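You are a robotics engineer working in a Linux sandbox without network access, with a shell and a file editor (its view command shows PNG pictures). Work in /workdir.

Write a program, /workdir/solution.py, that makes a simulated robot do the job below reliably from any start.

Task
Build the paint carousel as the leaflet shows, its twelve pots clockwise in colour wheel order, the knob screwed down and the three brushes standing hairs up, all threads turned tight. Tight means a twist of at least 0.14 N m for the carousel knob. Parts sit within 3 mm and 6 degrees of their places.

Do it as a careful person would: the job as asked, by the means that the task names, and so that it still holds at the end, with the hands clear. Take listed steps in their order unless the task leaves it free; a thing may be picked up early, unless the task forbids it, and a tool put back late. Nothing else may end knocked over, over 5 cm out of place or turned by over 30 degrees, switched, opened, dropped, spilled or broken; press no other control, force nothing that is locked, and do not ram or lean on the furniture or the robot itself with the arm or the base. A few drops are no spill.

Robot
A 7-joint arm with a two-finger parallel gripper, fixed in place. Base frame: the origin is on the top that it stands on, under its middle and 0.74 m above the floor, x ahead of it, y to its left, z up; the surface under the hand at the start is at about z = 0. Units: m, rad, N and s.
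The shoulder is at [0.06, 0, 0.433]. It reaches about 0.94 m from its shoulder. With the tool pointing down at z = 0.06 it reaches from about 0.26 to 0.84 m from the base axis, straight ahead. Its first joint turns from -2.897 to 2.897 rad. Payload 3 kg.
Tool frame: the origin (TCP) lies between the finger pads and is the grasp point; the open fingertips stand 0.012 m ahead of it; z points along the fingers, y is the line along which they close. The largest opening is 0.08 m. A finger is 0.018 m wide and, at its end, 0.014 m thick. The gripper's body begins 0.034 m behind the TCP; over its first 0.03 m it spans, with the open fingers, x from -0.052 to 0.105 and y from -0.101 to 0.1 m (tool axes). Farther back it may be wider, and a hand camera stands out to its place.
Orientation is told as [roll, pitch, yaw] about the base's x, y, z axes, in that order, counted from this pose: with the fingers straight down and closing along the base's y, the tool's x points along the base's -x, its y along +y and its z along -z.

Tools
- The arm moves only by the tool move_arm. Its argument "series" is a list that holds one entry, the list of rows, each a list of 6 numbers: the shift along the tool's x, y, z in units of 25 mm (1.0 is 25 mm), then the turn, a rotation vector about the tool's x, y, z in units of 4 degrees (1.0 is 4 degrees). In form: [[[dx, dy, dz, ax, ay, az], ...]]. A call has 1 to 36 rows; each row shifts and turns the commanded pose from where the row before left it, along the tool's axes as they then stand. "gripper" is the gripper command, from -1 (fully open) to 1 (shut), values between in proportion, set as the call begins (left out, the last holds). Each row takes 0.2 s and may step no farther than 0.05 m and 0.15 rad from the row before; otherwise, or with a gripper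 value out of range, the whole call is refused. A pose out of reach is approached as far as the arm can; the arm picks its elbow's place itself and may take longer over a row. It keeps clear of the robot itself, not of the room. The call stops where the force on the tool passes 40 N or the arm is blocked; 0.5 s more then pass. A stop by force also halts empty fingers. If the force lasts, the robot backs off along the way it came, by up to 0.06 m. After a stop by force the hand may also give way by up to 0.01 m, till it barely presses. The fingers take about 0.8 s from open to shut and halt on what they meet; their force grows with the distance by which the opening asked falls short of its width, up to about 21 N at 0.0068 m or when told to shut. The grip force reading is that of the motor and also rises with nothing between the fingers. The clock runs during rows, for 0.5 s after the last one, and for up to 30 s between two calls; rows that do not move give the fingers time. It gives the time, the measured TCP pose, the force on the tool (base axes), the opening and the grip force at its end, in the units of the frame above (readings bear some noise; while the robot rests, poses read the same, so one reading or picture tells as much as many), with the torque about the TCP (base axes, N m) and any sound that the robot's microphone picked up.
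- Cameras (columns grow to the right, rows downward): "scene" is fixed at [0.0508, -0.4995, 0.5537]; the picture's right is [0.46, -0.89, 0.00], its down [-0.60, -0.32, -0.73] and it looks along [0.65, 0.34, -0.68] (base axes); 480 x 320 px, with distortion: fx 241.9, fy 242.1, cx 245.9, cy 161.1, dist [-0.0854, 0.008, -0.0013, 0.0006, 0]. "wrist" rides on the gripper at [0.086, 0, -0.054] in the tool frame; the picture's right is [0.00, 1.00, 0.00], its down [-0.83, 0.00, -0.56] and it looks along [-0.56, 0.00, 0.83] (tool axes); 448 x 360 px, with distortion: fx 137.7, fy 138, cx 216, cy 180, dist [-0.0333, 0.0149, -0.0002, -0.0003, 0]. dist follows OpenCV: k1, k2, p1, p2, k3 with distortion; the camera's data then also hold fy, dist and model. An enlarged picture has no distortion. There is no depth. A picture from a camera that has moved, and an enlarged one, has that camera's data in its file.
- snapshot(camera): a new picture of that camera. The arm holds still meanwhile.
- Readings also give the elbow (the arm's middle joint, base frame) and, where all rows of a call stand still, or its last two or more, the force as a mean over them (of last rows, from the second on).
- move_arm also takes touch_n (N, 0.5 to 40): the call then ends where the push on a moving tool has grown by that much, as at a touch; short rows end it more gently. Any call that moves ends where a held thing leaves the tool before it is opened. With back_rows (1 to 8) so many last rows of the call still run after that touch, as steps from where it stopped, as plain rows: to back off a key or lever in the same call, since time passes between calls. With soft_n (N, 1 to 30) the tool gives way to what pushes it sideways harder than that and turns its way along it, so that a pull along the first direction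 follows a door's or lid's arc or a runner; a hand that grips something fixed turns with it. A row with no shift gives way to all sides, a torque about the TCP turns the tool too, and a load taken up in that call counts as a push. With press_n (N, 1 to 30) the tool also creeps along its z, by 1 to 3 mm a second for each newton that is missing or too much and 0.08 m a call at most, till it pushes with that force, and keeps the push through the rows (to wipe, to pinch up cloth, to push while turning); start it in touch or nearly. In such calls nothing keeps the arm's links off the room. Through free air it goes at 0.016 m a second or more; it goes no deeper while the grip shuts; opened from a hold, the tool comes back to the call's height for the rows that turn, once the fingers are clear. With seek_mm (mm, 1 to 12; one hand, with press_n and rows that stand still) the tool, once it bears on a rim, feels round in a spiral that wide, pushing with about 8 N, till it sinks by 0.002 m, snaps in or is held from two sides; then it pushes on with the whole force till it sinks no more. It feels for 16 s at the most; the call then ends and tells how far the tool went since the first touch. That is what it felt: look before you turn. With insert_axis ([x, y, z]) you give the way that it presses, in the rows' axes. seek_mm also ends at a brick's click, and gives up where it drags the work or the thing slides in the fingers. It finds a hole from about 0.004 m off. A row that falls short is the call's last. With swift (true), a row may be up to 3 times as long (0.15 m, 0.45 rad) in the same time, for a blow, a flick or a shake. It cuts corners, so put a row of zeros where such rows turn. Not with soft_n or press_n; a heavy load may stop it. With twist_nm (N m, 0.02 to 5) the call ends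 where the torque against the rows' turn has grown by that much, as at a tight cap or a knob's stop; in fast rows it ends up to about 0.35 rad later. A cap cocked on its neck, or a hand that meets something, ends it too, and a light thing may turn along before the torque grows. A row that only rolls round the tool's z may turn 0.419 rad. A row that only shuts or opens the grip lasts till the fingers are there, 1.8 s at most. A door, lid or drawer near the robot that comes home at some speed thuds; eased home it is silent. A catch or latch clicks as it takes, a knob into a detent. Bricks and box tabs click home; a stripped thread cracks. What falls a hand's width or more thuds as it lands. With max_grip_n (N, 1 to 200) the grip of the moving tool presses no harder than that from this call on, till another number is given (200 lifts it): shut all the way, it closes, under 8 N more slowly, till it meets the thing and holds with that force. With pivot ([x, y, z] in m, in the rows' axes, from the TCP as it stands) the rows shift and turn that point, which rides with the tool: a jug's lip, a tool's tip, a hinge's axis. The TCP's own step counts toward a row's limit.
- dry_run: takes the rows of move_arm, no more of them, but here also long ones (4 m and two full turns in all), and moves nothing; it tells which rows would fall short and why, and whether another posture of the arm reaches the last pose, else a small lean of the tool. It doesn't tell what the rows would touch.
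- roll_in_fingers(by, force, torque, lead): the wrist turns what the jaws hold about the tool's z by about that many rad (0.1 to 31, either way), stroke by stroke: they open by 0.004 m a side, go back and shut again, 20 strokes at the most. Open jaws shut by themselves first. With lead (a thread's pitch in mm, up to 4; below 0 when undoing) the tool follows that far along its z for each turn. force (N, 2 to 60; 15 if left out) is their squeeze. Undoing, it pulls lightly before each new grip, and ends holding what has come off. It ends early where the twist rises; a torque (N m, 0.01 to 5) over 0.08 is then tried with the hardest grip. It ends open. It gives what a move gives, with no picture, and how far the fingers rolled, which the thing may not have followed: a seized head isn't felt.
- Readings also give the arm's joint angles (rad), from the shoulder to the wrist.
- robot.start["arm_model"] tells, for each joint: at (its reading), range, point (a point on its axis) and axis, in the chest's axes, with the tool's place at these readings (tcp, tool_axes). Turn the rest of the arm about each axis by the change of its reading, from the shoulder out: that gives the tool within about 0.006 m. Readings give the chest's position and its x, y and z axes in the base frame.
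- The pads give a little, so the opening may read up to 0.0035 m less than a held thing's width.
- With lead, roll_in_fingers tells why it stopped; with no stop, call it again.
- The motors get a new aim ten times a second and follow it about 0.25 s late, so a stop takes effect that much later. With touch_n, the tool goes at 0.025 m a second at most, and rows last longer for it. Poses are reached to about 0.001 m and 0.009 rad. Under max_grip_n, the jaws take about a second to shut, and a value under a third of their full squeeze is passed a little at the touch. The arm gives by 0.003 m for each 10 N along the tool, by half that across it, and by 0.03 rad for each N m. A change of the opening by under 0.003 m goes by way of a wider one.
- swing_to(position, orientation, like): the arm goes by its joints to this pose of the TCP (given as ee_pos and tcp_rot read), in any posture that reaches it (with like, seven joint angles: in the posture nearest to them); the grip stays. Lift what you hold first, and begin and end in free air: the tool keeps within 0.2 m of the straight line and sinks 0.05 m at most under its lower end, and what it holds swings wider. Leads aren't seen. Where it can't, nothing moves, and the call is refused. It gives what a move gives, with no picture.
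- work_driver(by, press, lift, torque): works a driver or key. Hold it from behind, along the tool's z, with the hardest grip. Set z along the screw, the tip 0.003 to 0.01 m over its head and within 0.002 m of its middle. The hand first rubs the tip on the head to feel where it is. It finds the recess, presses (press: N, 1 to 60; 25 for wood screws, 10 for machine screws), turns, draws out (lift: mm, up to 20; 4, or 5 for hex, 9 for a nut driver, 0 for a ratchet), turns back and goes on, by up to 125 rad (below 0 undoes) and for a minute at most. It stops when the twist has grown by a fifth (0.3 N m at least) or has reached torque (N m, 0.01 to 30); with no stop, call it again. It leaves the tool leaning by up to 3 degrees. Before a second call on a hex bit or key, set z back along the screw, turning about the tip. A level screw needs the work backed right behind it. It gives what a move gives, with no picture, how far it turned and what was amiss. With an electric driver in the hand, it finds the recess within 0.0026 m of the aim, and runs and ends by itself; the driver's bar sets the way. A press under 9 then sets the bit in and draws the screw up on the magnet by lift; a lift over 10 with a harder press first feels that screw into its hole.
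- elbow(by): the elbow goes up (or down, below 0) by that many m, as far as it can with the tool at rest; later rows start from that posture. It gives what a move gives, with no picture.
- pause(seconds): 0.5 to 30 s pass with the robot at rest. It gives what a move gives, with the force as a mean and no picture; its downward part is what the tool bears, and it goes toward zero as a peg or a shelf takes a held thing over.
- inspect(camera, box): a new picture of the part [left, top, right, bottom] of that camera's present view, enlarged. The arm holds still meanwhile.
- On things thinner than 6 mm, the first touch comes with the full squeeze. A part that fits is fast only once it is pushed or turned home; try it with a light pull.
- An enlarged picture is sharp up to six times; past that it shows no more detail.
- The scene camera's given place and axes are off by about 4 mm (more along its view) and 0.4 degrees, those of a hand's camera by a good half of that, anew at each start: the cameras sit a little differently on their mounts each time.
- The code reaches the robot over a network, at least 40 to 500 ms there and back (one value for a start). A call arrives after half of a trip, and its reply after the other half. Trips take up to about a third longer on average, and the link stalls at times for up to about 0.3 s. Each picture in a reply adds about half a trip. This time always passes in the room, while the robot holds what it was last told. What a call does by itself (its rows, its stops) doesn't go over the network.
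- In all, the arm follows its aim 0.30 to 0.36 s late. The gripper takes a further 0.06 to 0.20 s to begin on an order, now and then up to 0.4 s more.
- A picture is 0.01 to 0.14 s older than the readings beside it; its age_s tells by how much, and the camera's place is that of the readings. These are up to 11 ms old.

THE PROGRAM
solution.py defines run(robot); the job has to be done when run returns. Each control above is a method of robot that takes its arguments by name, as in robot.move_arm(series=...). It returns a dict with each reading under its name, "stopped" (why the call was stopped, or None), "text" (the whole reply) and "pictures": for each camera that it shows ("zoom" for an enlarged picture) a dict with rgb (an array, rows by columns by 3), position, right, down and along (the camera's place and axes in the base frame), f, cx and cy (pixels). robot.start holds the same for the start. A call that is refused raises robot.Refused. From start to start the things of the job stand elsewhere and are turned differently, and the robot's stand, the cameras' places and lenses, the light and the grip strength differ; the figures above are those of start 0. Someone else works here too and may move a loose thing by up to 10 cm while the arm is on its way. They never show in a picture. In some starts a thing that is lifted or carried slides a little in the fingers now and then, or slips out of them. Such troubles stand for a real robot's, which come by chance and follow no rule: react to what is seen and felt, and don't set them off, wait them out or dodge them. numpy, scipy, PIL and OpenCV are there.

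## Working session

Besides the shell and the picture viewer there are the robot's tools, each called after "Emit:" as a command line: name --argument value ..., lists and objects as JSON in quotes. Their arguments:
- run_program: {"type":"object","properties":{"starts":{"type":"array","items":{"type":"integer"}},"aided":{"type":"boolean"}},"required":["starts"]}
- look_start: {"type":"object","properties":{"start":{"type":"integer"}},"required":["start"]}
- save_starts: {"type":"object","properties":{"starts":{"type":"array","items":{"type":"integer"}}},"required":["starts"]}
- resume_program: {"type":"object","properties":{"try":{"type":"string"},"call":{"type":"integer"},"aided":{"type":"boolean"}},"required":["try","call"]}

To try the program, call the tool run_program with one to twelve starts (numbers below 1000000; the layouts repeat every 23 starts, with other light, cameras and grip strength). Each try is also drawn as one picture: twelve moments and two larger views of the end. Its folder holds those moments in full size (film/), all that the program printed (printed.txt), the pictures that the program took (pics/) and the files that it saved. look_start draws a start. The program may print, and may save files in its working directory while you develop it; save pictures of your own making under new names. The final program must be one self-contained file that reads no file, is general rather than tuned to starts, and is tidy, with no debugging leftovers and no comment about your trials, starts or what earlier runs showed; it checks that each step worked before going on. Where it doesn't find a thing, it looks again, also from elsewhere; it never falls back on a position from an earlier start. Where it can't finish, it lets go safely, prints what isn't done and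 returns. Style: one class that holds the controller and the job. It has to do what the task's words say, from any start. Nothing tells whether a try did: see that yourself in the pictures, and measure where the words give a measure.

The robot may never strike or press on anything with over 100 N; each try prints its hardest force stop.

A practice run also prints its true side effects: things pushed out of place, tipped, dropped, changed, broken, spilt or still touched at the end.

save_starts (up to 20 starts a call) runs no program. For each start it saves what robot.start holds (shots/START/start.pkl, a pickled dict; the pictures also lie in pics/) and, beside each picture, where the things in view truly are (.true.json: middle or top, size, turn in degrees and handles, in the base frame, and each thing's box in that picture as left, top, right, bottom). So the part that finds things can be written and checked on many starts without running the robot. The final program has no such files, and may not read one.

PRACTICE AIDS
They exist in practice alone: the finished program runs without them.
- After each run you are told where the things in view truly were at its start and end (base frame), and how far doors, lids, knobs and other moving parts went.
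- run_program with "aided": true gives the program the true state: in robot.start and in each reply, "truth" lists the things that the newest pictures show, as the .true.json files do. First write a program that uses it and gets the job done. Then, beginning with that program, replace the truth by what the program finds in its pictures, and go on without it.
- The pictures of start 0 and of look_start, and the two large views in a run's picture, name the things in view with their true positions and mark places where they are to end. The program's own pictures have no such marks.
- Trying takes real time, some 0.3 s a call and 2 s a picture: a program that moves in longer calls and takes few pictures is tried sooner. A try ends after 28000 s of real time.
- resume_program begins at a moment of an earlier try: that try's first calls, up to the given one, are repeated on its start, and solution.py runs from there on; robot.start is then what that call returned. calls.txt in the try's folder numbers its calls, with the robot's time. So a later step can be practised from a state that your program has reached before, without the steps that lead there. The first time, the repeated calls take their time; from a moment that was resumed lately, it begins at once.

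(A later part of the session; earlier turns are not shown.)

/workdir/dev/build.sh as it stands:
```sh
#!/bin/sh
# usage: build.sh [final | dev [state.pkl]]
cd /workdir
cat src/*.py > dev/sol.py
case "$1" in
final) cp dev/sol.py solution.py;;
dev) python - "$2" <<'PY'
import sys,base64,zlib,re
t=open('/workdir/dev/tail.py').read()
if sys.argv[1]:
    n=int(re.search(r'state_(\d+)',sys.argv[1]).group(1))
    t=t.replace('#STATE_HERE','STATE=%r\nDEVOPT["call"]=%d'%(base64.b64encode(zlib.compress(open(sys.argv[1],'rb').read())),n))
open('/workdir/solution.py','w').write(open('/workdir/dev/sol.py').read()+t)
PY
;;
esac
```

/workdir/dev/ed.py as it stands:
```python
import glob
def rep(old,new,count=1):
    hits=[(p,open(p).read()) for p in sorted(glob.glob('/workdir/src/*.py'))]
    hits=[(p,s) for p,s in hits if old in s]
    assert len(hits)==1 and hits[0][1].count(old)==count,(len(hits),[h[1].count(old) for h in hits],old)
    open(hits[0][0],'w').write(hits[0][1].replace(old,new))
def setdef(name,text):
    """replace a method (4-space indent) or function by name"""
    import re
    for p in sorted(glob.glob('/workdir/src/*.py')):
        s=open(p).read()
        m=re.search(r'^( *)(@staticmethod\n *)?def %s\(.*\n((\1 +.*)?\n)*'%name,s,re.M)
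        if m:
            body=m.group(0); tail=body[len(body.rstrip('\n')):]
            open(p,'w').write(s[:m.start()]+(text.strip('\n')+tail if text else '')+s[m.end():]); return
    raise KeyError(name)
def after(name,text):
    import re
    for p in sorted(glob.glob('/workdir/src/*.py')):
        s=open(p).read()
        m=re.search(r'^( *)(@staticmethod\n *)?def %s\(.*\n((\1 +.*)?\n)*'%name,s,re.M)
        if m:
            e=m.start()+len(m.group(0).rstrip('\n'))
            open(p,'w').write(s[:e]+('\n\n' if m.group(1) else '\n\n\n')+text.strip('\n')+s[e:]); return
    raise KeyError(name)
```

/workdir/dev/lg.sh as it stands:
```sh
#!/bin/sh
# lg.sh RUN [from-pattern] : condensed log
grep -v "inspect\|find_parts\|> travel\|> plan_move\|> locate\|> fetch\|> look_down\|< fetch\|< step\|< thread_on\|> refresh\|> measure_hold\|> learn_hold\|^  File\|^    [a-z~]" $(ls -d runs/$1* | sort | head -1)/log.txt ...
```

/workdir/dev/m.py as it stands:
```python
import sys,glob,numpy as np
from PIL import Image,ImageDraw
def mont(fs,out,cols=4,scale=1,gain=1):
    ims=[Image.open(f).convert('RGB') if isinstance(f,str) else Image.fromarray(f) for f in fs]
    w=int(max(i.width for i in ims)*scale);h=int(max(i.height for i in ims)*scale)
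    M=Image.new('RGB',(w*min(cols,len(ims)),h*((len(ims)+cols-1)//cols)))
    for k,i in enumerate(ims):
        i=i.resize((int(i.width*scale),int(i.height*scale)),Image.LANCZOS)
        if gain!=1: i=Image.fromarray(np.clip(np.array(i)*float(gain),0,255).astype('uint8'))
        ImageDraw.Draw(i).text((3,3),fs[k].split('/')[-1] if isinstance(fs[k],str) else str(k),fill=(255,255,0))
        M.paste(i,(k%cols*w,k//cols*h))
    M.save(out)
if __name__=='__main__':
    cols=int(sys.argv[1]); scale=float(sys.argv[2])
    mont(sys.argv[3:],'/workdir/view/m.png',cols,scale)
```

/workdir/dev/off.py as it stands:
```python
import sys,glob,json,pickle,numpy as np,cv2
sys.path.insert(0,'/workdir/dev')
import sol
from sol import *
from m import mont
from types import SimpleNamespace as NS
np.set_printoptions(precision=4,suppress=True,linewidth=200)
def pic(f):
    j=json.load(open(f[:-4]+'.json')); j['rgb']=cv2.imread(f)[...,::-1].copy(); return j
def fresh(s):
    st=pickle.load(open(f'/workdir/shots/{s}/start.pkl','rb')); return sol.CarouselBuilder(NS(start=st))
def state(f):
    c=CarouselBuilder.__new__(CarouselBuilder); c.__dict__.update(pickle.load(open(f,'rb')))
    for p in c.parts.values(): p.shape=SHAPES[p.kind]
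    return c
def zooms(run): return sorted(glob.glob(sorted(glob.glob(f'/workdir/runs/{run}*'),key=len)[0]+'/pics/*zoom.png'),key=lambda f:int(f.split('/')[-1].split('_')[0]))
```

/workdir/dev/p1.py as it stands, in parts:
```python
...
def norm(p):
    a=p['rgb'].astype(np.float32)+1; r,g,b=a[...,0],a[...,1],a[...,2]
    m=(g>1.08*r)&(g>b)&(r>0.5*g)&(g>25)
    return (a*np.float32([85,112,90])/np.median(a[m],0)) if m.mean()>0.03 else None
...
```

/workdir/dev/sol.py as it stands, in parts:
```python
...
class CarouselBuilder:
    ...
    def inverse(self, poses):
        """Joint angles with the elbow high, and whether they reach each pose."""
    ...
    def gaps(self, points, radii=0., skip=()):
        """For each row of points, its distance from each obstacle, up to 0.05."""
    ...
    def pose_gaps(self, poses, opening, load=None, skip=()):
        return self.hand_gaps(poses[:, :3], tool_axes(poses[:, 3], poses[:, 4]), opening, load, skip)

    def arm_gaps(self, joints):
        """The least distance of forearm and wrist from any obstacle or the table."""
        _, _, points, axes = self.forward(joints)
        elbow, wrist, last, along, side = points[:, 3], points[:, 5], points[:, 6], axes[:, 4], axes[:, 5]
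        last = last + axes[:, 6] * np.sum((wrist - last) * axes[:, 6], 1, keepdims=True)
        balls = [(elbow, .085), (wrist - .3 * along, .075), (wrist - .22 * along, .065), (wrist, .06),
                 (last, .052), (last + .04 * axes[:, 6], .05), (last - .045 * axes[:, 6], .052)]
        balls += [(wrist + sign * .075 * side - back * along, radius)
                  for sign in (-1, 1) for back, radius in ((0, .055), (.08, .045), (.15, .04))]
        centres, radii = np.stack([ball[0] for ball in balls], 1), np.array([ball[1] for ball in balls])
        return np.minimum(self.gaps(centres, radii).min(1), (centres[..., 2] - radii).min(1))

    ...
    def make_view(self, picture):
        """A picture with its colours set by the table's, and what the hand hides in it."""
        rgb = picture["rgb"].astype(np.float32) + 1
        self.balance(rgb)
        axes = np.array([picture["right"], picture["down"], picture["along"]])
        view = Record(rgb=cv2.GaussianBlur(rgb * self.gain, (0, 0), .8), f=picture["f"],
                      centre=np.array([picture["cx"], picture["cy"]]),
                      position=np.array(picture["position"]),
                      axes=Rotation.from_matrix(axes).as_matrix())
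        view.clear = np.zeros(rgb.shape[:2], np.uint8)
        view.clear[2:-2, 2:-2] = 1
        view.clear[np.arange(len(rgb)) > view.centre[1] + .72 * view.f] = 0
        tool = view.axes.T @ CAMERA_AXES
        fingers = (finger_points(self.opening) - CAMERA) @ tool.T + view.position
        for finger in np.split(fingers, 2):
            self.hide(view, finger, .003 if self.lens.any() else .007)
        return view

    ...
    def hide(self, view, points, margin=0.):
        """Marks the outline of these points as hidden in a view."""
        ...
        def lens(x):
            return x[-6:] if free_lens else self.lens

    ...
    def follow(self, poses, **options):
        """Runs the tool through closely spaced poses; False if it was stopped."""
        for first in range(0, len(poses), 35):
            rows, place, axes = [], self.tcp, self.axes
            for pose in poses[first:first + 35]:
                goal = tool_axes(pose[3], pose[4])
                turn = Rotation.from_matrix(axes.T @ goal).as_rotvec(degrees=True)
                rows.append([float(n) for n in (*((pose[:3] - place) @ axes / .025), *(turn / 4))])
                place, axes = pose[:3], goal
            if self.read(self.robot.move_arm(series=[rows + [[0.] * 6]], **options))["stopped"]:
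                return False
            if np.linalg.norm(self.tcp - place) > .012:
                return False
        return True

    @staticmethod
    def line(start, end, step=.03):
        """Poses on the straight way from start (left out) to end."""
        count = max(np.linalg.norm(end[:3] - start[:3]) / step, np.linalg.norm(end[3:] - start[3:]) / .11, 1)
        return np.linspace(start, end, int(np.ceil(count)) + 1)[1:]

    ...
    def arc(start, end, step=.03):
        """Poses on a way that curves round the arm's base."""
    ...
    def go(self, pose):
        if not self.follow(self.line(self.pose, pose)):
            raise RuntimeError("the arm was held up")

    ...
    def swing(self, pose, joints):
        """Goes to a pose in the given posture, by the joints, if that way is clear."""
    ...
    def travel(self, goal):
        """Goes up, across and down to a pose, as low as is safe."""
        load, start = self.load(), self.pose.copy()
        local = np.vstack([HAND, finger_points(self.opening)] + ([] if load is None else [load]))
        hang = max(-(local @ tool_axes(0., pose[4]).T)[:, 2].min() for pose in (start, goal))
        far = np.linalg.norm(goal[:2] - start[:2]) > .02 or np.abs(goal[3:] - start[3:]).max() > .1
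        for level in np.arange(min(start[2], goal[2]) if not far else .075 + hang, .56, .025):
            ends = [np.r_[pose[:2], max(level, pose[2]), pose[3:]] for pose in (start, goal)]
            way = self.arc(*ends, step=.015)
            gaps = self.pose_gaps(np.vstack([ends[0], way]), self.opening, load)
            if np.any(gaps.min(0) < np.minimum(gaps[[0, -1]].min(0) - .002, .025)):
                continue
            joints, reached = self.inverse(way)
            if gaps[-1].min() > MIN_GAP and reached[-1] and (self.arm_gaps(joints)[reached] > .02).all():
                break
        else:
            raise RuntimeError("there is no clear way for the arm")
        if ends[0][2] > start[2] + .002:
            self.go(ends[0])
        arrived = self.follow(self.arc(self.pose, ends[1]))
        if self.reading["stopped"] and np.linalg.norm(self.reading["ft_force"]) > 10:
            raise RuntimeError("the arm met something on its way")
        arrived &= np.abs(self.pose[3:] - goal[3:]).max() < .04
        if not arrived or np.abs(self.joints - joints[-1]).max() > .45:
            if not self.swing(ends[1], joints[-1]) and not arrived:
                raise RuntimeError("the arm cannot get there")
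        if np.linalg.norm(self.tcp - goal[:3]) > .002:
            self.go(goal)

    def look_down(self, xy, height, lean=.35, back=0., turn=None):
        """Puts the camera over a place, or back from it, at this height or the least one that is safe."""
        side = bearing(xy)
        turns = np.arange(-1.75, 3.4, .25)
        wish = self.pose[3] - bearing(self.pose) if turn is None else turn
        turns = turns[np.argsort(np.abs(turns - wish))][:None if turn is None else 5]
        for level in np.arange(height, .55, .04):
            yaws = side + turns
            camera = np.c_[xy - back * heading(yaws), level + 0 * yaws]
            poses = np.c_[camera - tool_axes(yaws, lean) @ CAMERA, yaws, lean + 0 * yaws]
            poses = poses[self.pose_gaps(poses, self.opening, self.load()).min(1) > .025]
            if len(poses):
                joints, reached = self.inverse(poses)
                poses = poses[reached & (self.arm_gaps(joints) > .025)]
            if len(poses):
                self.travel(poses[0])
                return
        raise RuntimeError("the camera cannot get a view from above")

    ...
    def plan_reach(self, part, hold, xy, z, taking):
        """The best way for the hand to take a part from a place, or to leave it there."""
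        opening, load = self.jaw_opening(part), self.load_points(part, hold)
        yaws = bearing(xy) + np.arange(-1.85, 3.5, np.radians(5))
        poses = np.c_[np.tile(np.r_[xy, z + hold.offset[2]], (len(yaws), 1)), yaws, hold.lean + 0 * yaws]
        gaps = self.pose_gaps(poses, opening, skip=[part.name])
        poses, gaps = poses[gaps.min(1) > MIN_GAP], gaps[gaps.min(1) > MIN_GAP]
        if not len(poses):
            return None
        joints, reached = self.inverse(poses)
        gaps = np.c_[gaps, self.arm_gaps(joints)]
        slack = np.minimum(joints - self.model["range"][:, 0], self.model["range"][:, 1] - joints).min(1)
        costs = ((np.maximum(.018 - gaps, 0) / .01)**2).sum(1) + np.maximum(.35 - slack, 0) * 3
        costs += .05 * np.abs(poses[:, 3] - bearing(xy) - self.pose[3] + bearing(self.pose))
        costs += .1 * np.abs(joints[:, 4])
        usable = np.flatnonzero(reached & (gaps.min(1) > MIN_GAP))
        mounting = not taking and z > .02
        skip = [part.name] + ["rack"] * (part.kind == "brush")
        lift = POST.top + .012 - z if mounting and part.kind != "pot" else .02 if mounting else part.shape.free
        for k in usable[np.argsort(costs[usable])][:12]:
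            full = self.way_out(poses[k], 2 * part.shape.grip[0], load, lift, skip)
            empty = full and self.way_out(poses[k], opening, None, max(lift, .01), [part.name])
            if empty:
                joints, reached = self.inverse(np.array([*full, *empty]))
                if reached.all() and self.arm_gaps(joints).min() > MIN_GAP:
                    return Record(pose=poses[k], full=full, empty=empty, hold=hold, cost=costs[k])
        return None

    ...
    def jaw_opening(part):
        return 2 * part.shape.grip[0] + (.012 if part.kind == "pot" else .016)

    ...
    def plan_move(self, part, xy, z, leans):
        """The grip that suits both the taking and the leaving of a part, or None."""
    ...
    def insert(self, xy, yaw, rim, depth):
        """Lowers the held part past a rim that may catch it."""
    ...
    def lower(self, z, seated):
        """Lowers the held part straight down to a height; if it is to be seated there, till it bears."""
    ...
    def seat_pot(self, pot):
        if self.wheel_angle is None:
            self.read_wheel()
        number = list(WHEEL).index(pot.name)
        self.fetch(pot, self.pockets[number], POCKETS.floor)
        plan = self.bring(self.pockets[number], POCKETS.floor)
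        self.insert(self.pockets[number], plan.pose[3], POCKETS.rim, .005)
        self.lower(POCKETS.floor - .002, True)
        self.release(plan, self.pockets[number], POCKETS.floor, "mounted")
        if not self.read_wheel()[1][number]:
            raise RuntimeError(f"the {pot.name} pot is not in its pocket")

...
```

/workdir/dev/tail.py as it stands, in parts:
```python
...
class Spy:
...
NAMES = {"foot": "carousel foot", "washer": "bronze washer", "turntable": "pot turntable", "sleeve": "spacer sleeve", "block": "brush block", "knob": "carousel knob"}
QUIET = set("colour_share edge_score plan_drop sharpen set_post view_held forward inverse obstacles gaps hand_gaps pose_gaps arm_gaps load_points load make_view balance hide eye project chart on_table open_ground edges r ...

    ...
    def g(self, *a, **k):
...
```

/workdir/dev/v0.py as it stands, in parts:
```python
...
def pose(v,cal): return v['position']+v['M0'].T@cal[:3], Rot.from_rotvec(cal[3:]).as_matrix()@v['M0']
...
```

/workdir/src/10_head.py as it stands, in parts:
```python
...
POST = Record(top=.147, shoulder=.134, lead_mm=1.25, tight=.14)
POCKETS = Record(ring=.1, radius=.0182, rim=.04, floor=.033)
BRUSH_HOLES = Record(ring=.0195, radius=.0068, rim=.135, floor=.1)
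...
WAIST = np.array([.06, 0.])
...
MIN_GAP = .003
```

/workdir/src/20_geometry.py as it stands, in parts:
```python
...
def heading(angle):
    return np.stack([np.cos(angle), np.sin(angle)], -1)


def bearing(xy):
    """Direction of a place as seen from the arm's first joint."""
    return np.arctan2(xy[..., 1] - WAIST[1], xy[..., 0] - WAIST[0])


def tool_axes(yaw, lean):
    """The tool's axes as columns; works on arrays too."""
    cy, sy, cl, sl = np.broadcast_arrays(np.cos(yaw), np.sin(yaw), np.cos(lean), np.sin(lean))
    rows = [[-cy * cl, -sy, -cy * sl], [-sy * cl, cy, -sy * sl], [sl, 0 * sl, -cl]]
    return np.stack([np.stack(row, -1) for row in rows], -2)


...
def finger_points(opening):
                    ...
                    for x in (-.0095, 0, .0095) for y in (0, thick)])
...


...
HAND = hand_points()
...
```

```bash
cd /workdir; ls runs/024_start10/*.pkl; cat > /tmp/e.py <<'E'
import sys; sys.path.insert(0,'/workdir/dev')
from ed import *
rep('''            joints, reached = self.inverse(way)
            if gaps[-1].min() > MIN_GAP and reached[-1] and (self.arm_gaps(joints)[reached] > .02).all():
                break''','''            joints, reached = self.inverse(np.vstack([ends[0], way]))
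            room = self.arm_gaps(joints)
            if (min(gaps[-1].min(), room[-1]) > MIN_GAP and reached[-1]
                    and room[reached].min() >= min(room[[0, -1]].min() - .002, .02)):
                break''')
rep("POCKETS = Record(ring=.1, radius=.0182, rim=.04, floor=.033)","POCKETS = Record(ring=.1, radius=.0174, rim=.04, floor=.031)")
rep("self.hide(view, finger, .003 if self.lens.any() else .007)","self.hide(view, finger, .0015 if self.lens.any() else .007)")
rep("self.lower(POCKETS.floor - .002, True)","self.lower(POCKETS.floor, True)")
E
python /tmp/e.py; grep -n "> step" runs/024_start10/log.txt; tail -5 runs/024_start10/calls.txt
```

```text
runs/024_start10/state_0037.pkl
runs/024_start10/state_0065.pkl
runs/024_start10/state_0095.pkl
runs/024_start10/state_0152.pkl
runs/024_start10/state_0184.pkl
runs/024_start10/state_0211.pkl
213:  > step washer
284:  > step turntable
356:  > step red
504:  > step coral
575:  > step orange
637:  > step amber
208 327.4 s move_arm
209 328.8 s move_arm
210 331.0 s move_arm
211 331.2 s inspect
212 332.9 s move_arm
```

```bash
cd /workdir; cat > /tmp/e.py <<'E'
import sys; sys.path.insert(0,'/workdir/dev')
from ed import *
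rep('''"""The least distance of forearm and wrist from any obstacle or the table."""''','''"""Distances of forearm and wrist from each obstacle and the table."""''')
rep("return np.minimum(self.gaps(centres, radii).min(1), (centres[..., 2] - radii).min(1))","return np.c_[self.gaps(centres, radii), (centres[..., 2] - radii).min(1).clip(max=.05)]")
rep('''            way = self.arc(*ends, step=.015)
            gaps = self.pose_gaps(np.vstack([ends[0], way]), self.opening, load)
            if np.any(gaps.min(0) < np.minimum(gaps[[0, -1]].min(0) - .002, .025)):
                continue
            joints, reached = self.inverse(np.vstack([ends[0], way]))
            room = self.arm_gaps(joints)
            if (min(gaps[-1].min(), room[-1]) > MIN_GAP and reached[-1]
                    and room[reached].min() >= min(room[[0, -1]].min() - .002, .02)):
                break''','''            way = np.vstack([ends[0], self.arc(*ends, step=.015)])
            if roomy(self.pose_gaps(way, self.opening, load)):
                joints, reached = self.inverse(way)
                if reached[-1] and roomy(self.arm_gaps(joints[reached])):
                    break''')
rep('''        """Goes up, across and down to a pose, as low as is safe."""
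''','''        """Goes up, across and down to a pose, as low as is safe."""
        def roomy(gaps):
            return gaps[-1].min() > MIN_GAP and np.all(gaps >= np.minimum(gaps[[0, -1]].min(0) - .002, .025))

''')
rep("poses = poses[reached & (self.arm_gaps(joints) > .025)]","poses = poses[reached & (self.arm_gaps(joints).min(1) > .025)]")
rep("gaps = np.c_[gaps, self.arm_gaps(joints)]","gaps = np.c_[gaps, self.arm_gaps(joints).min(1)]")
E
python /tmp/e.py; sh dev/build.sh dev runs/024_start10/state_0211.pkl
```

```text
(no output)
```

Emit:
resume_program --try "024_start10" --call 211 --aided true

```text
start 10: the program ran to its end; ended at 333 s after 1 calls; force stops 0; side effects: none; picture: runs/025_start10/film.png
truly, at the start (base frame, m): carousel foot middle [0.383, 0.489, 0.074], turned -12.0 degrees; bronze washer middle [0.237, 0.478, 0.014], turned -71.0 degrees; pot turntable middle [0.3, 0.784, 0.024], turned 20.0 degrees; red paint pot middle [0.21, 0.104, 0.023], turned -41.0 degrees; coral paint pot middle [0.321, -0.018, 0.023], turned -153.0 degrees; orange paint pot middle [0.149, 0.442, 0.023], turned -104.0 degrees; amber paint pot middle [0.62, 0.105, 0.023], turned -163.0 degrees; yellow paint pot middle [0.534, -0.052, 0.023], turned 116.0 degrees; lime paint pot middle [0.341, 0.074, 0.023], turned 94.0 degrees; green paint pot middle [0.354, 0.283, 0.023], turned -97.0 degrees; teal paint pot middle [0.404, 0.014, 0.023], turned 177.0 degrees; blue paint pot middle [0.542, 0.123, 0.023], turned -114.0 degrees; indigo paint pot middle [0.446, -0.048, 0.023], turned -98.0 degrees; violet paint pot middle [0.108, 0.382, 0.023], turned -138.0 degrees; magenta paint pot middle [0.428, 0.246, 0.023], turned 82.0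 degrees; spacer sleeve middle [0.066, 0.502, 0.01], turned -168.0 degrees
truly, at the end (base frame, m): carousel foot middle [0.383, 0.489, 0.074], turned -12.0 degrees; pot turntable middle [0.383, 0.489, 0.051], turned -143.0 degrees; red paint pot middle [0.484, 0.501, 0.054], turned -86.0 degrees; coral paint pot middle [0.474, 0.449, 0.054], turned 99.0 degrees; orange paint pot middle [0.442, 0.408, 0.054], turned 89.0 degrees; amber paint pot middle [0.62, 0.105, 0.023], turned -163.0 degrees; yellow paint pot middle [0.534, -0.052, 0.023], turned 116.0 degrees; green paint pot middle [0.354, 0.283, 0.023], turned -97.0 degrees; blue paint pot middle [0.542, 0.123, 0.023], turned -114.0 degrees; violet paint pot middle [0.108, 0.382, 0.023], turned -138.0 degrees; magenta paint pot middle [0.428, 0.246, 0.023], turned 82.0 degrees; spacer sleeve middle [0.066, 0.502, 0.01], turned -168.0 degrees; brush block middle [0.278, 0.329, 0.02], turned 97.0 degrees; stencil brush middle [0.477, 0.133, 0.08], turned -90.0 degrees; stencil brush middle [0.477, 0.037, 0.08], turned -90.0 degrees; carousel knob middle [0.172, 0.547, 0.01], turned -5.0 degrees
, in travel
    raise RuntimeError("there is no clear way for the arm")
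RuntimeError: there is no clear way for the arm
```

```bash
cd /workdir; head -20 runs/025_start10/log.txt | cut -c1-200; cd dev; python - <<'E'
from off import *
c=state('/workdir/runs/024_start10/state_0211.pkl')
p=c.parts['amber']; plan=c.plan_move(p,c.pockets[3],POCKETS.floor,p.shape.leans); print(plan.pose,plan.empty,c.pose)
c.opening=c.jaw_opening(p); goal=plan.empty[-1]; start=c.pose
for level in np.arange(.1,.56,.05):
    ends=[np.r_[pose[:2],max(level,pose[2]),pose[3:]] for pose in (start,goal)]
    way=np.vstack([ends[0],c.arc(*ends,step=.015)]); g=c.pose_gaps(way,c.opening); j,r=c.inverse(way); a=c.arm_gaps(j)
    print(level,g.min(),g[-1].min(),r.mean(),r[-1],a.min(),a[-1].min(),a[0].min(),a.min(0).argmin(),a.shape, j[-1])
E
```

```text
> build
  > step amber
    > seat_pot amber
      > fetch amber [0.3937 0.389 ] 0.0310
        > take amber [0.3937 0.389 ] 0.0310 [0,0.2500,-0.2500,0.4500,-0.4500,0.7200,0.8500,1.0000]
          > plan_move amber [0.3937 0.389 ] 0.0310 [0,0.2500,-0.2500,0.4500,-0.4500,0.7200,0.8500,1.0000]
          < plan_move plan([ 0.621   0.1031  0.038   0.5135 -0.25  ] cost 1.06 nfull 1 nempty 1)  
          #212 move_arm t=333 rows=3 {gripper:-0.1500} [0.403, 0.5471, 0.2208] F [0.02, 0.32, -0.14] T [-0.03, 0.01, 0.03] w 0.046 0.0  
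          > travel [ 0.621   0.1031  0.082   0.5135 -0.25  ]
          ! travel RuntimeError('there is no clear way for the arm')
        ! take RuntimeError('there is no clear way for the arm')
      ! fetch RuntimeError('there is no clear way for the arm')
    ! seat_pot RuntimeError('there is no clear way for the arm')
  ! step RuntimeError('there is no clear way for the arm')
! build RuntimeError('there is no clear way for the arm')
Traceback (most recent call last):
  File "solution.py", line 1483, in run
    c.build()
    ~~~~~~~^^
  File "solution.py", line 1423, in g
[ 0.621   0.1031  0.038   0.5135 -0.25  ] [array([ 0.621 ,  0.1031,  0.082 ,  0.5135, -0.25  ])] [0.403  0.5474 0.2211 1.237  0.354 ]
0.1 -0.039492011070251465 0.01441057026386261 1.0 True 0.015104841440916061 0.05 0.05 31 (38, 34) [ 0.206   0.666   0.0459  2.1821  0.6307  0.0657 -0.8998]
0.15000000000000002 -0.03173902630805969 0.017188727855682373 1.0 True 0.03703741356730461 0.05 0.05 31 (38, 34) [ 0.2023  0.5276  0.0229  2.2527  0.4584  0.1356 -0.7403]
0.20000000000000004 -0.01262056827545166 0.017188727855682373 1.0 True 0.05 0.05 0.05 0 (38, 34) [ 0.1939  0.3965  0.0098  2.2944  0.3294  0.2239 -0.6241]
0.25000000000000006 0.007388263940811157 0.017188727855682373 1.0 True 0.05 0.05 0.05 0 (38, 34) [ 0.1849  0.2753  0.0039  2.3105  0.2445  0.3274 -0.5476]
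0.30000000000000004 0.011856138706207275 0.017188727855682373 1.0 True 0.05 0.05 0.05 0 (38, 34) [ 0.1775  0.1669  0.0015  2.3037  0.1906  0.4413 -0.4977]
0.3500000000000001 0.011856138706207275 0.017188727855682373 1.0 True 0.05 0.05 0.05 0 (38, 34) [ 0.1717  0.0737  0.0004  2.2758  0.156   0.5614 -0.4638]
0.40000000000000013 0.011856138706207275 0.017188727855682373 1.0 True 0.05 0.05 0.05 0 (38, 34) [ 0.1673 -0.0023 -0.      2.2277  0.133   0.6848 -0.4395]
0.45000000000000007 0.011856138706207275 0.017188727855682373 1.0 True 0.05 0.05 0.05 0 (38, 34) [ 0.1638 -0.06   -0.0002  2.1601  0.1173  0.8094 -0.421 ]
0.5000000000000001 0.011856138706207275 0.017188727855682373 1.0 True 0.05 0.05 0.05 0 (38, 34) [ 0.1609 -0.0988 -0.0003  2.0735  0.1063  0.9344 -0.4061]
0.5500000000000002 0.011856138706207275 0.017188727855682373 1.0 True 0.05 0.05 0.05 0 (38, 34) [ 0.1584 -0.1186 -0.0003  1.9675  0.0987  1.0597 -0.3936]
```

```bash
cd /workdir; cat > /tmp/e.py <<'E'
import sys; sys.path.insert(0,'/workdir/dev')
from ed import *
setdef('arc','''
    @staticmethod
    def arc(start, end, step=.03, bulge=0.):
        """Poses on a way that curves round the arm's base, bulging outward by so much."""
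        polar = [np.r_[np.linalg.norm(pose[:2] - WAIST), bearing(pose), pose[2:]] for pose in (start, end)]
        change = polar[1] - polar[0]
        length = np.linalg.norm([abs(change[0]) + 3 * abs(bulge), change[1] * max(polar[0][0], polar[1][0]),
                                 change[2]])
        count = int(np.ceil(max(length / step, np.linalg.norm(change[3:]) / .11, 1)))
        way = np.linspace(*polar, count + 1)[1:]
        way[:, 0] += bulge * np.sin(np.linspace(0, np.pi, count + 1)[1:])
        return np.c_[WAIST + way[:, :1] * heading(way[:, 1]), way[:, 2:]]
''')
setdef('travel','''
    def plan_travel(self, goal):
        """The lowest safe way to a pose: its two upper corners, its bulge and its last posture."""
        load, start = self.load(), self.pose
        local = np.vstack([HAND, finger_points(self.opening)] + ([] if load is None else [load]))
        hang = max(-(local @ tool_axes(0., pose[4]).T)[:, 2].min() for pose in (start, goal))
        far = np.linalg.norm(goal[:2] - start[:2]) > .02 or np.abs(goal[3:] - start[3:]).max() > .1
        levels = np.arange(.075 + hang if far else min(start[2], goal[2]), .56, .025)

        def roomy(gaps):
            return gaps[-1].min() > MIN_GAP and np.all(gaps >= np.minimum(gaps[[0, -1]].min(0) - .002, margin))

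        for margin, bulge in ((.025, 0), (.025, -.06), (.025, .06), (.02, -.15), (.008, 0)):
            for level in levels:
                ends = [np.r_[pose[:2], max(level, pose[2]), pose[3:]] for pose in (start, goal)]
                way = np.vstack([ends[0], self.arc(*ends, .015, bulge)])
                if roomy(self.pose_gaps(way, self.opening, load)):
                    joints, reached = self.inverse(way)
                    if reached[-1] and roomy(self.arm_gaps(joints[reached])):
                        return ends, bulge, joints[-1]
        raise RuntimeError("there is no clear way for the arm")

    def travel(self, goal):
        """Goes up, across and down to a pose."""
        (first, second), bulge, posture = self.plan_travel(goal)
        if first[2] > self.tcp[2] + .002:
            self.go(first)
        arrived = self.follow(self.arc(self.pose, second, bulge=bulge))
        if self.reading["stopped"] and np.linalg.norm(self.reading["ft_force"]) > 10:
            raise RuntimeError("the arm met something on its way")
        arrived &= np.abs(self.pose[3:] - goal[3:]).max() < .04
        if not arrived or np.abs(self.joints - posture).max() > .45:
            if not self.swing(second, posture) and not arrived:
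                raise RuntimeError("the arm cannot get there")
        if np.linalg.norm(self.tcp - goal[:3]) > .002:
            self.go(goal)
''')
E
python /tmp/e.py; sed -i 's/QUIET = set("/QUIET = set("plan_travel /' dev/tail.py; sh dev/build.sh dev runs/024_start10/state_0211.pkl
```

```text
(no output)
```

Emit:
resume_program --try "024_start10" --call 211 --aided true

```text
start 10: the program ran to its end; ended at 436 s after 61 calls; force stops 0; side effects: none; picture: runs/026_start10/film.png
truly, at the start (base frame, m): carousel foot middle [0.383, 0.489, 0.074], turned -12.0 degrees; bronze washer middle [0.237, 0.478, 0.014], turned -71.0 degrees; pot turntable middle [0.3, 0.784, 0.024], turned 20.0 degrees; red paint pot middle [0.21, 0.104, 0.023], turned -41.0 degrees; coral paint pot middle [0.321, -0.018, 0.023], turned -153.0 degrees; orange paint pot middle [0.149, 0.442, 0.023], turned -104.0 degrees; amber paint pot middle [0.62, 0.105, 0.023], turned -163.0 degrees; yellow paint pot middle [0.534, -0.052, 0.023], turned 116.0 degrees; lime paint pot middle [0.341, 0.074, 0.023], turned 94.0 degrees; green paint pot middle [0.354, 0.283, 0.023], turned -97.0 degrees; teal paint pot middle [0.404, 0.014, 0.023], turned 177.0 degrees; blue paint pot middle [0.542, 0.123, 0.023], turned -114.0 degrees; indigo paint pot middle [0.446, -0.048, 0.023], turned -98.0 degrees; violet paint pot middle [0.108, 0.382, 0.023], turned -138.0 degrees; magenta paint pot middle [0.428, 0.246, 0.023], turned 82.0 degrees; spacer sleeve middle [0.066, 0.502, 0.01], turned -168.0 degrees
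truly, at the end (base frame, m): carousel foot middle [0.383, 0.489, 0.074], turned -12.0 degrees; pot turntable middle [0.383, 0.489, 0.051], turned -143.0 degrees; red paint pot middle [0.484, 0.501, 0.054], turned -86.0 degrees; coral paint pot middle [0.474, 0.449, 0.053], turned 99.0 degrees; orange paint pot middle [0.443, 0.408, 0.053], turned 89.0 degrees; amber paint pot middle [0.395, 0.389, 0.053], turned -143.0 degrees; yellow paint pot middle [0.344, 0.396, 0.053], turned 147.0 degrees; lime paint pot middle [0.341, 0.074, 0.023], turned 94.0 degrees; green paint pot middle [0.354, 0.283, 0.023], turned -97.0 degrees; teal paint pot middle [0.404, 0.014, 0.023], turned 177.0 degrees; blue paint pot middle [0.542, 0.123, 0.023], turned -114.0 degrees; indigo paint pot middle [0.446, -0.048, 0.023], turned -98.0 degrees; violet paint pot middle [0.108, 0.382, 0.023], turned -138.0 degrees; magenta paint pot middle [0.428, 0.246, 0.023], turned 82.0 degrees; spacer sleeve middle [0.066, 0.502, 0.01], turned -168.0 degrees; brush block middle [0.278, 0.329, 0.02], turned 97.0 degrees
^
  File "solution.py", line 900, in go
    raise RuntimeError("the arm was held up")
RuntimeError: the arm was held up
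```

```bash
cd /workdir; sh dev/lg.sh 026_start10 "> step yellow" 170 | cut -c1-170
```

```text
> step yellow
> seat_pot yellow
> take yellow [0.343  0.3963] 0.0310 [0,0.2500,-0.2500,0.4500,-0.4500,0.7200,0.8500,1.0000]
< plan_move plan([ 0.5344 -0.0536  0.038  -0.13    0.    ] cost 0.00 nfull 1 nempty 1)  
#241 t=380 rows=3 {gripper:-0.1500} [0.4173, 0.5404, 0.2199] F [-0.22, -0.13, 0.0] w 0.0463 0.0  
#242 t=381 rows=3 {} [0.4171, 0.5404, 0.265] F [-0.1, 0.0, 0.2] w 0.0463 0.1  
#243 t=387 rows=26 {} [0.5319, -0.0536, 0.2634] F [-0.1, -0.5, -0.2] w 0.0463 0.0  
#244 t=390 rows=8 {} [0.5348, -0.0524, 0.0807] F [-0.1, 0.5, -0.5] w 0.0463 0.0  
> follow_moves
< follow_moves False  
fit locate [ 0.5328 -0.0519] support 0.69
< locate [ 0.5328 -0.0519]  TRUE@246 {'centre': [0.534, -0.052, 0.023], 'yaw': 116.0, 'tilt': 0, 'foot_top_z': [0.0, 0.046]} 
#247 t=391 rows=2 {} [0.5329, -0.0529, 0.0808] F [0.2, -0.4, 0.6] w 0.0463 0.1  
#248 t=393 rows=2 {} [0.5329, -0.0518, 0.0796] F [0.1, 0.2, -0.1] w 0.0463 0.1  
#249 t=395 rows=6 {touch_n:4.0000} [0.5323, -0.0518, 0.0381] F [-0.2, -0.7, -0.5] w 0.0463 0.1  
#250 t=397 rows=3 {gripper:1.0000} [0.5322, -0.0517, 0.0381] F [0.16, -0.06, 0.08] w 0.0332 41.0  
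fit learn_hold [-0.0017  0.    ] support 0.59
< learn_hold  hold([-0.0017  0.      0.0381] -0.000) TRUE@251 {'centre': [0.534, -0.052, 0.023], 'yaw': 116.0, 'tilt': 0, 'foot_top_z': [0.0, 0.046]} ES
#252 t=399 rows=3 {} [0.5333, -0.0525, 0.0458] F [-0.6, -0.2, -0.3] w 0.0332 41.3  
#253 t=400 rows=4 {} [0.533, -0.0517, 0.1063] F [-0.6, -0.1, -0.5] w 0.0332 41.2  
< take True  
> bring [0.343  0.3963] 0.0310
#254 t=402 rows=3 {} [0.5327, -0.0518, 0.1626] F [0.6, -0.6, -0.1] w 0.0332 40.4  
#255 t=406 rows=19 {} [0.3421, 0.3965, 0.1633] F [0.3, -1.1, -0.5] w 0.0332 40.5  
#256 t=408 rows=3 {} [0.344, 0.3971, 0.1195] F [0.1, -0.5, -0.5] w 0.0332 41.1  
fit measure_hold [-0.0017  0.0001] support 0.97
< measure_hold False hold([-0.0017  0.      0.0381] -0.000) TRUE@257 {'centre': [0.345, 0.398, 0.104], 'yaw': 147.0, 'tilt': 0, 'foot_top_z': [0.081, 0.127]} ES
< bring plan([ 0.343   0.3963  0.0691  0.4097 -0.    ] cost 0.04 nfull 1 nempty 1)  
> insert [0.343  0.3963] 0.4097 0.0400 0.0050
#258 t=410 rows=7 {touch_n:4.0000} [0.342, 0.3952, 0.0901] F [0.5, 0.0, 0.1] w 0.0332 40.8  
#259 t=412 rows=3 {touch_n:4.0000} [0.3411, 0.3953, 0.0833] F [0.3, -1.0, -1.1] w 0.0332 41.0  
fit measure_hold [-0.0016  0.0001] support 0.97
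< measure_hold False hold([-0.0017  0.      0.0381] -0.000) TRUE@260 {'centre': [0.343, 0.396, 0.068], 'yaw': 147.0, 'tilt': 1, 'foot_top_z': [0.045, 0.091]} ES
#261 t=414 rows=7 {touch_n:4.0000} [0.3419, 0.3952, 0.0718] F [0.3, -0.2, -0.5] w 0.0332 40.7  
> lower 0.0310 True
#262 t=416 rows=5 {touch_n:3.0000} [0.342, 0.3952, 0.0682] F [0.4, -0.1, 0.8] w 0.0332 41.1 STOP row 5 touch
> release plan([ 0.343   0.3963  0.0691  0.4097 -0.    ] cost 0.04 nfull 1 nempty 1) [0.343  0.3963] 0.0310 mounted
#263 t=417 rows=3 {gripper:-0.1500} [0.3419, 0.3952, 0.0681] F [0.14, -0.09, 0.43] w 0.0466 0.0  
#264 t=419 rows=3 {} [0.3418, 0.3955, 0.0801] F [0.3, 0.1, 0.5] w 0.0466 0.0  
#265 t=420 rows=3 {} [0.3421, 0.3939, 0.1189] F [-1.0, 1.2, 0.6] w 0.0466 0.1  
> read_wheel
#266 t=422 rows=3 {} [0.3417, 0.3943, 0.1638] F [0.0, -0.3, 0.4] w 0.0466 0.1  
#267 t=424 rows=7 {} [0.4385, 0.5176, 0.2192] F [-0.2, 0.2, -0.3] w 0.0466 0.0  
fit read_wheel [0.3827 0.4879 0.1184] support 0.66
< read_wheel [view,[ True  True  True  True  True False False False False False False False]] angle 0.1184 centre [0.3827 0.4879] 
> step lime
> seat_pot lime
> take lime [0.3026 0.428 ] 0.0310 [0,0.2500,-0.2500,0.4500,-0.4500,0.7200,0.8500,1.0000]
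< plan_move plan([ 0.3412  0.0725  0.038  -0.2013  0.    ] cost 0.46 nfull 1 nempty 1)  
#269 t=426 rows=3 {gripper:-0.1500} [0.4385, 0.5176, 0.2193] F [-0.25, -0.12, 0.04] w 0.0466 0.1  
#270 t=428 rows=6 {} [0.438, 0.5188, 0.3391] F [0.6, -0.9, 1.0] w 0.0466 0.1  
#271 t=433 rows=20 {} [0.341, 0.072, 0.337] F [-0.9, 0.5, -0.6] w 0.0466 0.0  
#272 t=436 rows=10 {} [0.3419, 0.0731, 0.1717] F [1.0, -0.5, -0.7] w 0.0466 0.1  {'out of reach, approached as far as the arm can': 'row 6 (row 6: joint 4 at its end (1 i
! travel RuntimeError('the arm was held up')
! take RuntimeError('the arm was held up')
! fetch RuntimeError('the arm was held up')
! seat_pot RuntimeError('the arm was held up')
! step RuntimeError('the arm was held up')
! build RuntimeError('the arm was held up')
Traceback (most recent call last):
~~~~~~~~~^^^^^^^^^^^^^^^^^^^^
RuntimeError: the arm was held up

cpu total 2
```

```bash
cd /workdir; grep "#272" runs/026_start10/log.txt | cut -c100-; cd dev; python - <<'E'
from off import *
c=state('/workdir/runs/024_start10/state_0211.pkl')
print(c.model['range'])
P=np.array([[.3412,.0725,z,-.2,0] for z in np.arange(.04,.36,.03)])
j,r=c.inverse(P); print(np.c_[P[:,2],j,r])
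E
```

```text
1, 0.0] w 0.0466 0.1  {'out of reach, approached as far as the arm can': 'row 6 (row 6: joint 4 at its end (1 is at the shoulder); short by 0.005 m and 0.0 rad)'}
[[-2.8623  2.8623]
 [-1.7279  1.7279]
 [-2.8623  2.8623]
 [ 0.1047  3.0369]
 [-2.8623  2.8623]
 [-0.576   3.1241]
 [-3.6477  2.0769]]
[[ 0.04    0.2526  0.6441 -0.      2.8458  0.0002 -0.3484  0.4525  1.    ]
 [ 0.07    0.2526  0.5074 -0.      2.9056  0.0002 -0.2714  0.4525  1.    ]
 [ 0.1     0.2527  0.3606 -0.      2.9582  0.0003 -0.1773  0.4524  1.    ]
 [ 0.13    0.2528  0.2038 -0.0001  2.9769  0.0006 -0.0649  0.4522  0.    ]
 [ 0.16    0.2524  0.0365 -0.      2.9769 -0.0007  0.0666  0.4531  0.    ]
 [ 0.19    0.2526 -0.133  -0.      2.9769 -0.0002  0.2118  0.4528  0.    ]
 [ 0.22    0.2526 -0.2932 -0.      2.9769 -0.0002  0.3619  0.4527  0.    ]
 [ 0.25    0.2526 -0.4346 -0.      2.9769 -0.0001  0.5082  0.4527  0.    ]
 [ 0.28    0.2526 -0.5529 -0.      2.9769 -0.0001  0.6457  0.4526  0.    ]
 [ 0.31    0.2526 -0.6493 -0.      2.9769 -0.0001  0.7732  0.4526  0.    ]
 [ 0.34    0.2526 -0.7273  0.      2.9769 -0.0001  0.8919  0.4526  1.    ]]
```

```bash
cd /workdir; cat > /tmp/e.py <<'E'
import sys; sys.path.insert(0,'/workdir/dev')
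from ed import *
setdef('plan_travel','''
    def within_reach(self, poses):
        """The poses, each shifted toward the middle of the arm's range till it is reached, and their postures."""
        poses = poses.copy()
        joints, reached = self.inverse(poses)
        step = .012 * heading(bearing(poses)) * np.sign(.55 - np.linalg.norm(poses[:, :2] - WAIST, axis=1))[:, None]
        for _ in range(9):
            missed = ~reached
            if not missed.any():
                return poses, joints
            poses[missed, :2] += step[missed]
            joints[missed], reached[missed] = self.inverse(poses[missed])
        return None, None

    def plan_travel(self, goal):
        """The lowest safe way to a pose: the legs up, across and down, and the posture after the second."""
        load, start = self.load(), self.pose
        local = np.vstack([HAND, finger_points(self.opening)] + ([] if load is None else [load]))
        hang = max(-(local @ tool_axes(0., pose[4]).T)[:, 2].min() for pose in (start, goal))
        far = np.linalg.norm(goal[:2] - start[:2]) > .02 or np.abs(goal[3:] - start[3:]).max() > .1
        levels = np.arange(.075 + hang if far else min(start[2], goal[2]), .56, .025)

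        def roomy(gaps, margin):
            return np.all(gaps >= np.minimum(gaps[[0, -1]].min(0) - .002, margin))

        for margin, bulge in ((.025, 0), (.025, -.06), (.025, .06), (.02, -.15), (.008, 0)):
            for level in levels:
                ends = [np.r_[pose[:2], max(level, pose[2]), pose[3:]] for pose in (start, goal)]
                legs = [self.line(start, ends[0]), self.arc(*ends, bulge=bulge), self.line(ends[1], goal)]
                across = slice(len(legs[0]) - 1, -len(legs[2]))
                if not roomy(self.pose_gaps(np.vstack(legs)[across], self.opening, load), margin):
                    continue
                way, joints = self.within_reach(np.vstack(legs))
                if way is None:
                    continue
                gaps = np.c_[self.pose_gaps(way, self.opening, load), self.arm_gaps(joints)]
                if gaps[across][-1].min() > MIN_GAP and roomy(gaps[across], margin) and roomy(gaps, .008):
                    return np.split(way, [across.start + 1, across.stop]), joints[across][-1]
        raise RuntimeError("there is no clear way for the arm")
''')
setdef('travel','''
    def travel(self, goal):
        """Goes up, across and down to a pose."""
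        (up, across, down), posture = self.plan_travel(goal)
        if up[-1, 2] > self.tcp[2] + .002 and not self.follow(up):
            raise RuntimeError("the arm was held up")
        arrived = self.follow(across)
        if self.reading["stopped"] and np.linalg.norm(self.reading["ft_force"]) > 10:
            raise RuntimeError("the arm met something on its way")
        arrived &= np.abs(self.pose[3:] - goal[3:]).max() < .04
        if not arrived or np.abs(self.joints - posture).max() > .45:
            if not self.swing(across[-1], posture) and not arrived:
                raise RuntimeError("the arm cannot get there")
        if np.linalg.norm(self.tcp - goal[:3]) > .002 and not self.follow(down):
            raise RuntimeError("the arm was held up")
''')
rep('''        """Runs the tool through closely spaced poses; False if it was stopped."""
''','''        """Runs the tool through the poses; False if it was stopped."""
        poses = np.vstack([self.line(start, end, .045) for start, end in zip([self.pose, *poses], poses)])
''')
rep('''    def line(start, end, step=.03):''','''    def line(start, end, step=.025):''')
rep('''np.linalg.norm(end[3:] - start[3:]) / .11, 1)
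        return''','''np.linalg.norm(end[3:] - start[3:]) / .12, 1)
        return''')
rep('''    def arc(start, end, step=.03, bulge=0.):''','''    def arc(start, end, step=.025, bulge=0.):''')
E
python /tmp/e.py; sed -i 's/QUIET = set("/QUIET = set("within_reach /' dev/tail.py; ls runs/026_start10/*.pkl; sh dev/build.sh dev runs/026_start10/state_0268.pkl
```

```text
runs/026_start10/state_0211.pkl
runs/026_start10/state_0240.pkl
runs/026_start10/state_0268.pkl
```

Emit:
resume_program --try "026_start10" --call 268 --aided true

```text
start 10: the program ran to its end; ended at 581 s after 97 calls; force stops 0; side effects: none; picture: runs/027_start10/film.png
truly, at the start (base frame, m): carousel foot middle [0.383, 0.489, 0.074], turned -12.0 degrees; bronze washer middle [0.237, 0.478, 0.014], turned -71.0 degrees; pot turntable middle [0.3, 0.784, 0.024], turned 20.0 degrees; red paint pot middle [0.21, 0.104, 0.023], turned -41.0 degrees; coral paint pot middle [0.321, -0.018, 0.023], turned -153.0 degrees; orange paint pot middle [0.149, 0.442, 0.023], turned -104.0 degrees; amber paint pot middle [0.62, 0.105, 0.023], turned -163.0 degrees; yellow paint pot middle [0.534, -0.052, 0.023], turned 116.0 degrees; lime paint pot middle [0.341, 0.074, 0.023], turned 94.0 degrees; green paint pot middle [0.354, 0.283, 0.023], turned -97.0 degrees; teal paint pot middle [0.404, 0.014, 0.023], turned 177.0 degrees; blue paint pot middle [0.542, 0.123, 0.023], turned -114.0 degrees; indigo paint pot middle [0.446, -0.048, 0.023], turned -98.0 degrees; violet paint pot middle [0.108, 0.382, 0.023], turned -138.0 degrees; magenta paint pot middle [0.428, 0.246, 0.023], turned 82.0 degrees; spacer sleeve middle [0.066, 0.502, 0.01], turned -168.0 degrees
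truly, at the end (base frame, m): carousel foot middle [0.383, 0.489, 0.074], turned -12.0 degrees; pot turntable middle [0.383, 0.489, 0.051], turned -142.0 degrees; red paint pot middle [0.483, 0.503, 0.054], turned -85.0 degrees; coral paint pot middle [0.474, 0.451, 0.054], turned 100.0 degrees; orange paint pot middle [0.443, 0.409, 0.054], turned 90.0 degrees; amber paint pot middle [0.642, 0.052, 0.017], turned -158.0 degrees; yellow paint pot middle [0.344, 0.396, 0.054], turned 149.0 degrees; lime paint pot middle [0.303, 0.427, 0.054], turned 101.0 degrees; green paint pot middle [0.283, 0.476, 0.054], turned -76.0 degrees; teal paint pot middle [0.289, 0.527, 0.054], turned 111.0 degrees; blue paint pot middle [0.541, 0.124, 0.023], turned -107.0 degrees; indigo paint pot middle [0.446, -0.048, 0.023], turned -98.0 degrees; violet paint pot middle [0.108, 0.382, 0.023], turned -138.0 degrees; magenta paint pot middle [0.428, 0.246, 0.023], turned 82.0 degrees; spacer sleeve middle [0.066, 0.502, 0.01], turned -168.0 degrees; brush block middle [0.278, 0.329, 0.02], turned 97.0 degrees
    raise RuntimeError(f"the {part.name} slipped out of the fingers")
RuntimeError: the blue slipped out of the fingers
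```

```bash
cd /workdir; grep "< read_wheel" runs/027_start10/log.txt | cut -c1-170; sh dev/lg.sh 027_start10 "> step blue" 220 | cut -c1-220
```

```text
      < read_wheel [view,[ True  True  True False  True  True False False False False False False]] angle 0.1143 centre [0.382  0.4873] 
      < read_wheel [view,[ True  True  True False  True  True  True False False False False False]] angle 0.1281 centre [0.3816 0.488 ] 
      < read_wheel [view,[ True  True  True False  True  True  True  True False False False False]] angle 0.1301 centre [0.3821 0.488 ] 
> step blue
> seat_pot blue
> take blue [0.3213 0.5674] 0.0310 [0,0.2500,-0.2500,0.4500,-0.4500,0.7200,0.8500,1.0000]
< plan_move plan([0.5431 0.1216 0.038  3.6325 0.    ] cost 0.47 nfull 1 nempty 1)  
#351 t=558 rows=3 {gripper:-0.1500} [0.3728, 0.5497, 0.2196] F [-0.05, 0.01, -0.31] w 0.046 0.1  
#352 t=560 rows=2 {} [0.3726, 0.5498, 0.2401] F [0.2, -0.6, 0.4] w 0.046 0.0  
#353 t=565 rows=23 {} [0.5436, 0.1215, 0.2387] F [-0.4, 0.0, 0.6] w 0.046 0.1  
> swing [0.5431 0.1216 0.2395 3.6325 0.    ] [ 0.2466  0.1788 -0.      2.4073 -0.0002  0.5554 -3.3858]
#354 swing_to t=567 rows=  [0.543, 0.1214, 0.2395] F [-1.2, -0.3, -0.9] w 0.046 0.0  
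#355 pause t=568 rows= {seconds:0.5000} [0.543, 0.1214, 0.2394] F [-0.03, 0.11, 0.07] w 0.046 0.1  
< swing True  
#356 t=570 rows=8 {} [0.5434, 0.1211, 0.0792] F [-0.5, 0.3, -1.0] w 0.046 0.0  
> follow_moves
< follow_moves False  
fit locate [0.5426 0.1231] support 0.71
< locate [0.5426 0.1231]  TRUE@358 {'centre': [0.542, 0.123, 0.023], 'yaw': -114.0, 'tilt': 0, 'foot_top_z': [0.0, 0.046]} 
#359 t=572 rows=2 {} [0.5426, 0.1238, 0.0804] F [-0.9, -0.6, 1.3] w 0.046 0.0  
#360 t=575 rows=6 {touch_n:4.0000} [0.5415, 0.1223, 0.0382] F [-0.8, -0.4, -0.4] w 0.046 0.0  
#361 t=576 rows=2 {} [0.5426, 0.1235, 0.0381] F [-0.1, -0.4, 0.6] w 0.046 0.1  
#362 t=578 rows=3 {gripper:1.0000} [0.5426, 0.1235, 0.0381] F [0.07, 0.02, -0.02] w 0.0333 40.6  
fit learn_hold [-0.0005 -0.0005] support 0.51
< learn_hold  hold([-0.0005 -0.0005  0.0381] 0.002) TRUE@363 {'centre': [0.542, 0.123, 0.023], 'yaw': -114.0, 'tilt': 0, 'foot_top_z': [0.0, 0.046]} ES
#364 t=579 rows=3 {} [0.5432, 0.1238, 0.0457] F [-0.4, 0.2, -0.2] w 0.0333 40.8  
#365 t=581 rows=4 {} [0.5424, 0.122, 0.1062] F [0.8, -0.8, 0.0] w 0.0 29.7 STOP row 4: the held thing left the tool; the commande {'stopped in row 4': 'the held thing left the tool; the commanded pose is now the measured
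! take RuntimeError('the blue slipped out of the fingers')
! fetch RuntimeError('the blue slipped out of the fingers')
! seat_pot RuntimeError('the blue slipped out of the fingers')
! step RuntimeError('the blue slipped out of the fingers')
! build RuntimeError('the blue slipped out of the fingers')
Traceback (most recent call last):
~~~~~~~~~^^^^^^^^^^^^^^^^^^^^
~~~~~~~~~~~^^^^^^^^^^^^^^^^^^^^^^^^^^^^
~~~~~~~~~^^^^^^^^^^^^^^^^^^^^^^^^^^^^^^^^^^^^^^^^^^^^^^^^^^^^^^^^^^^^
RuntimeError: the blue slipped out of the fingers

cpu total 3
```

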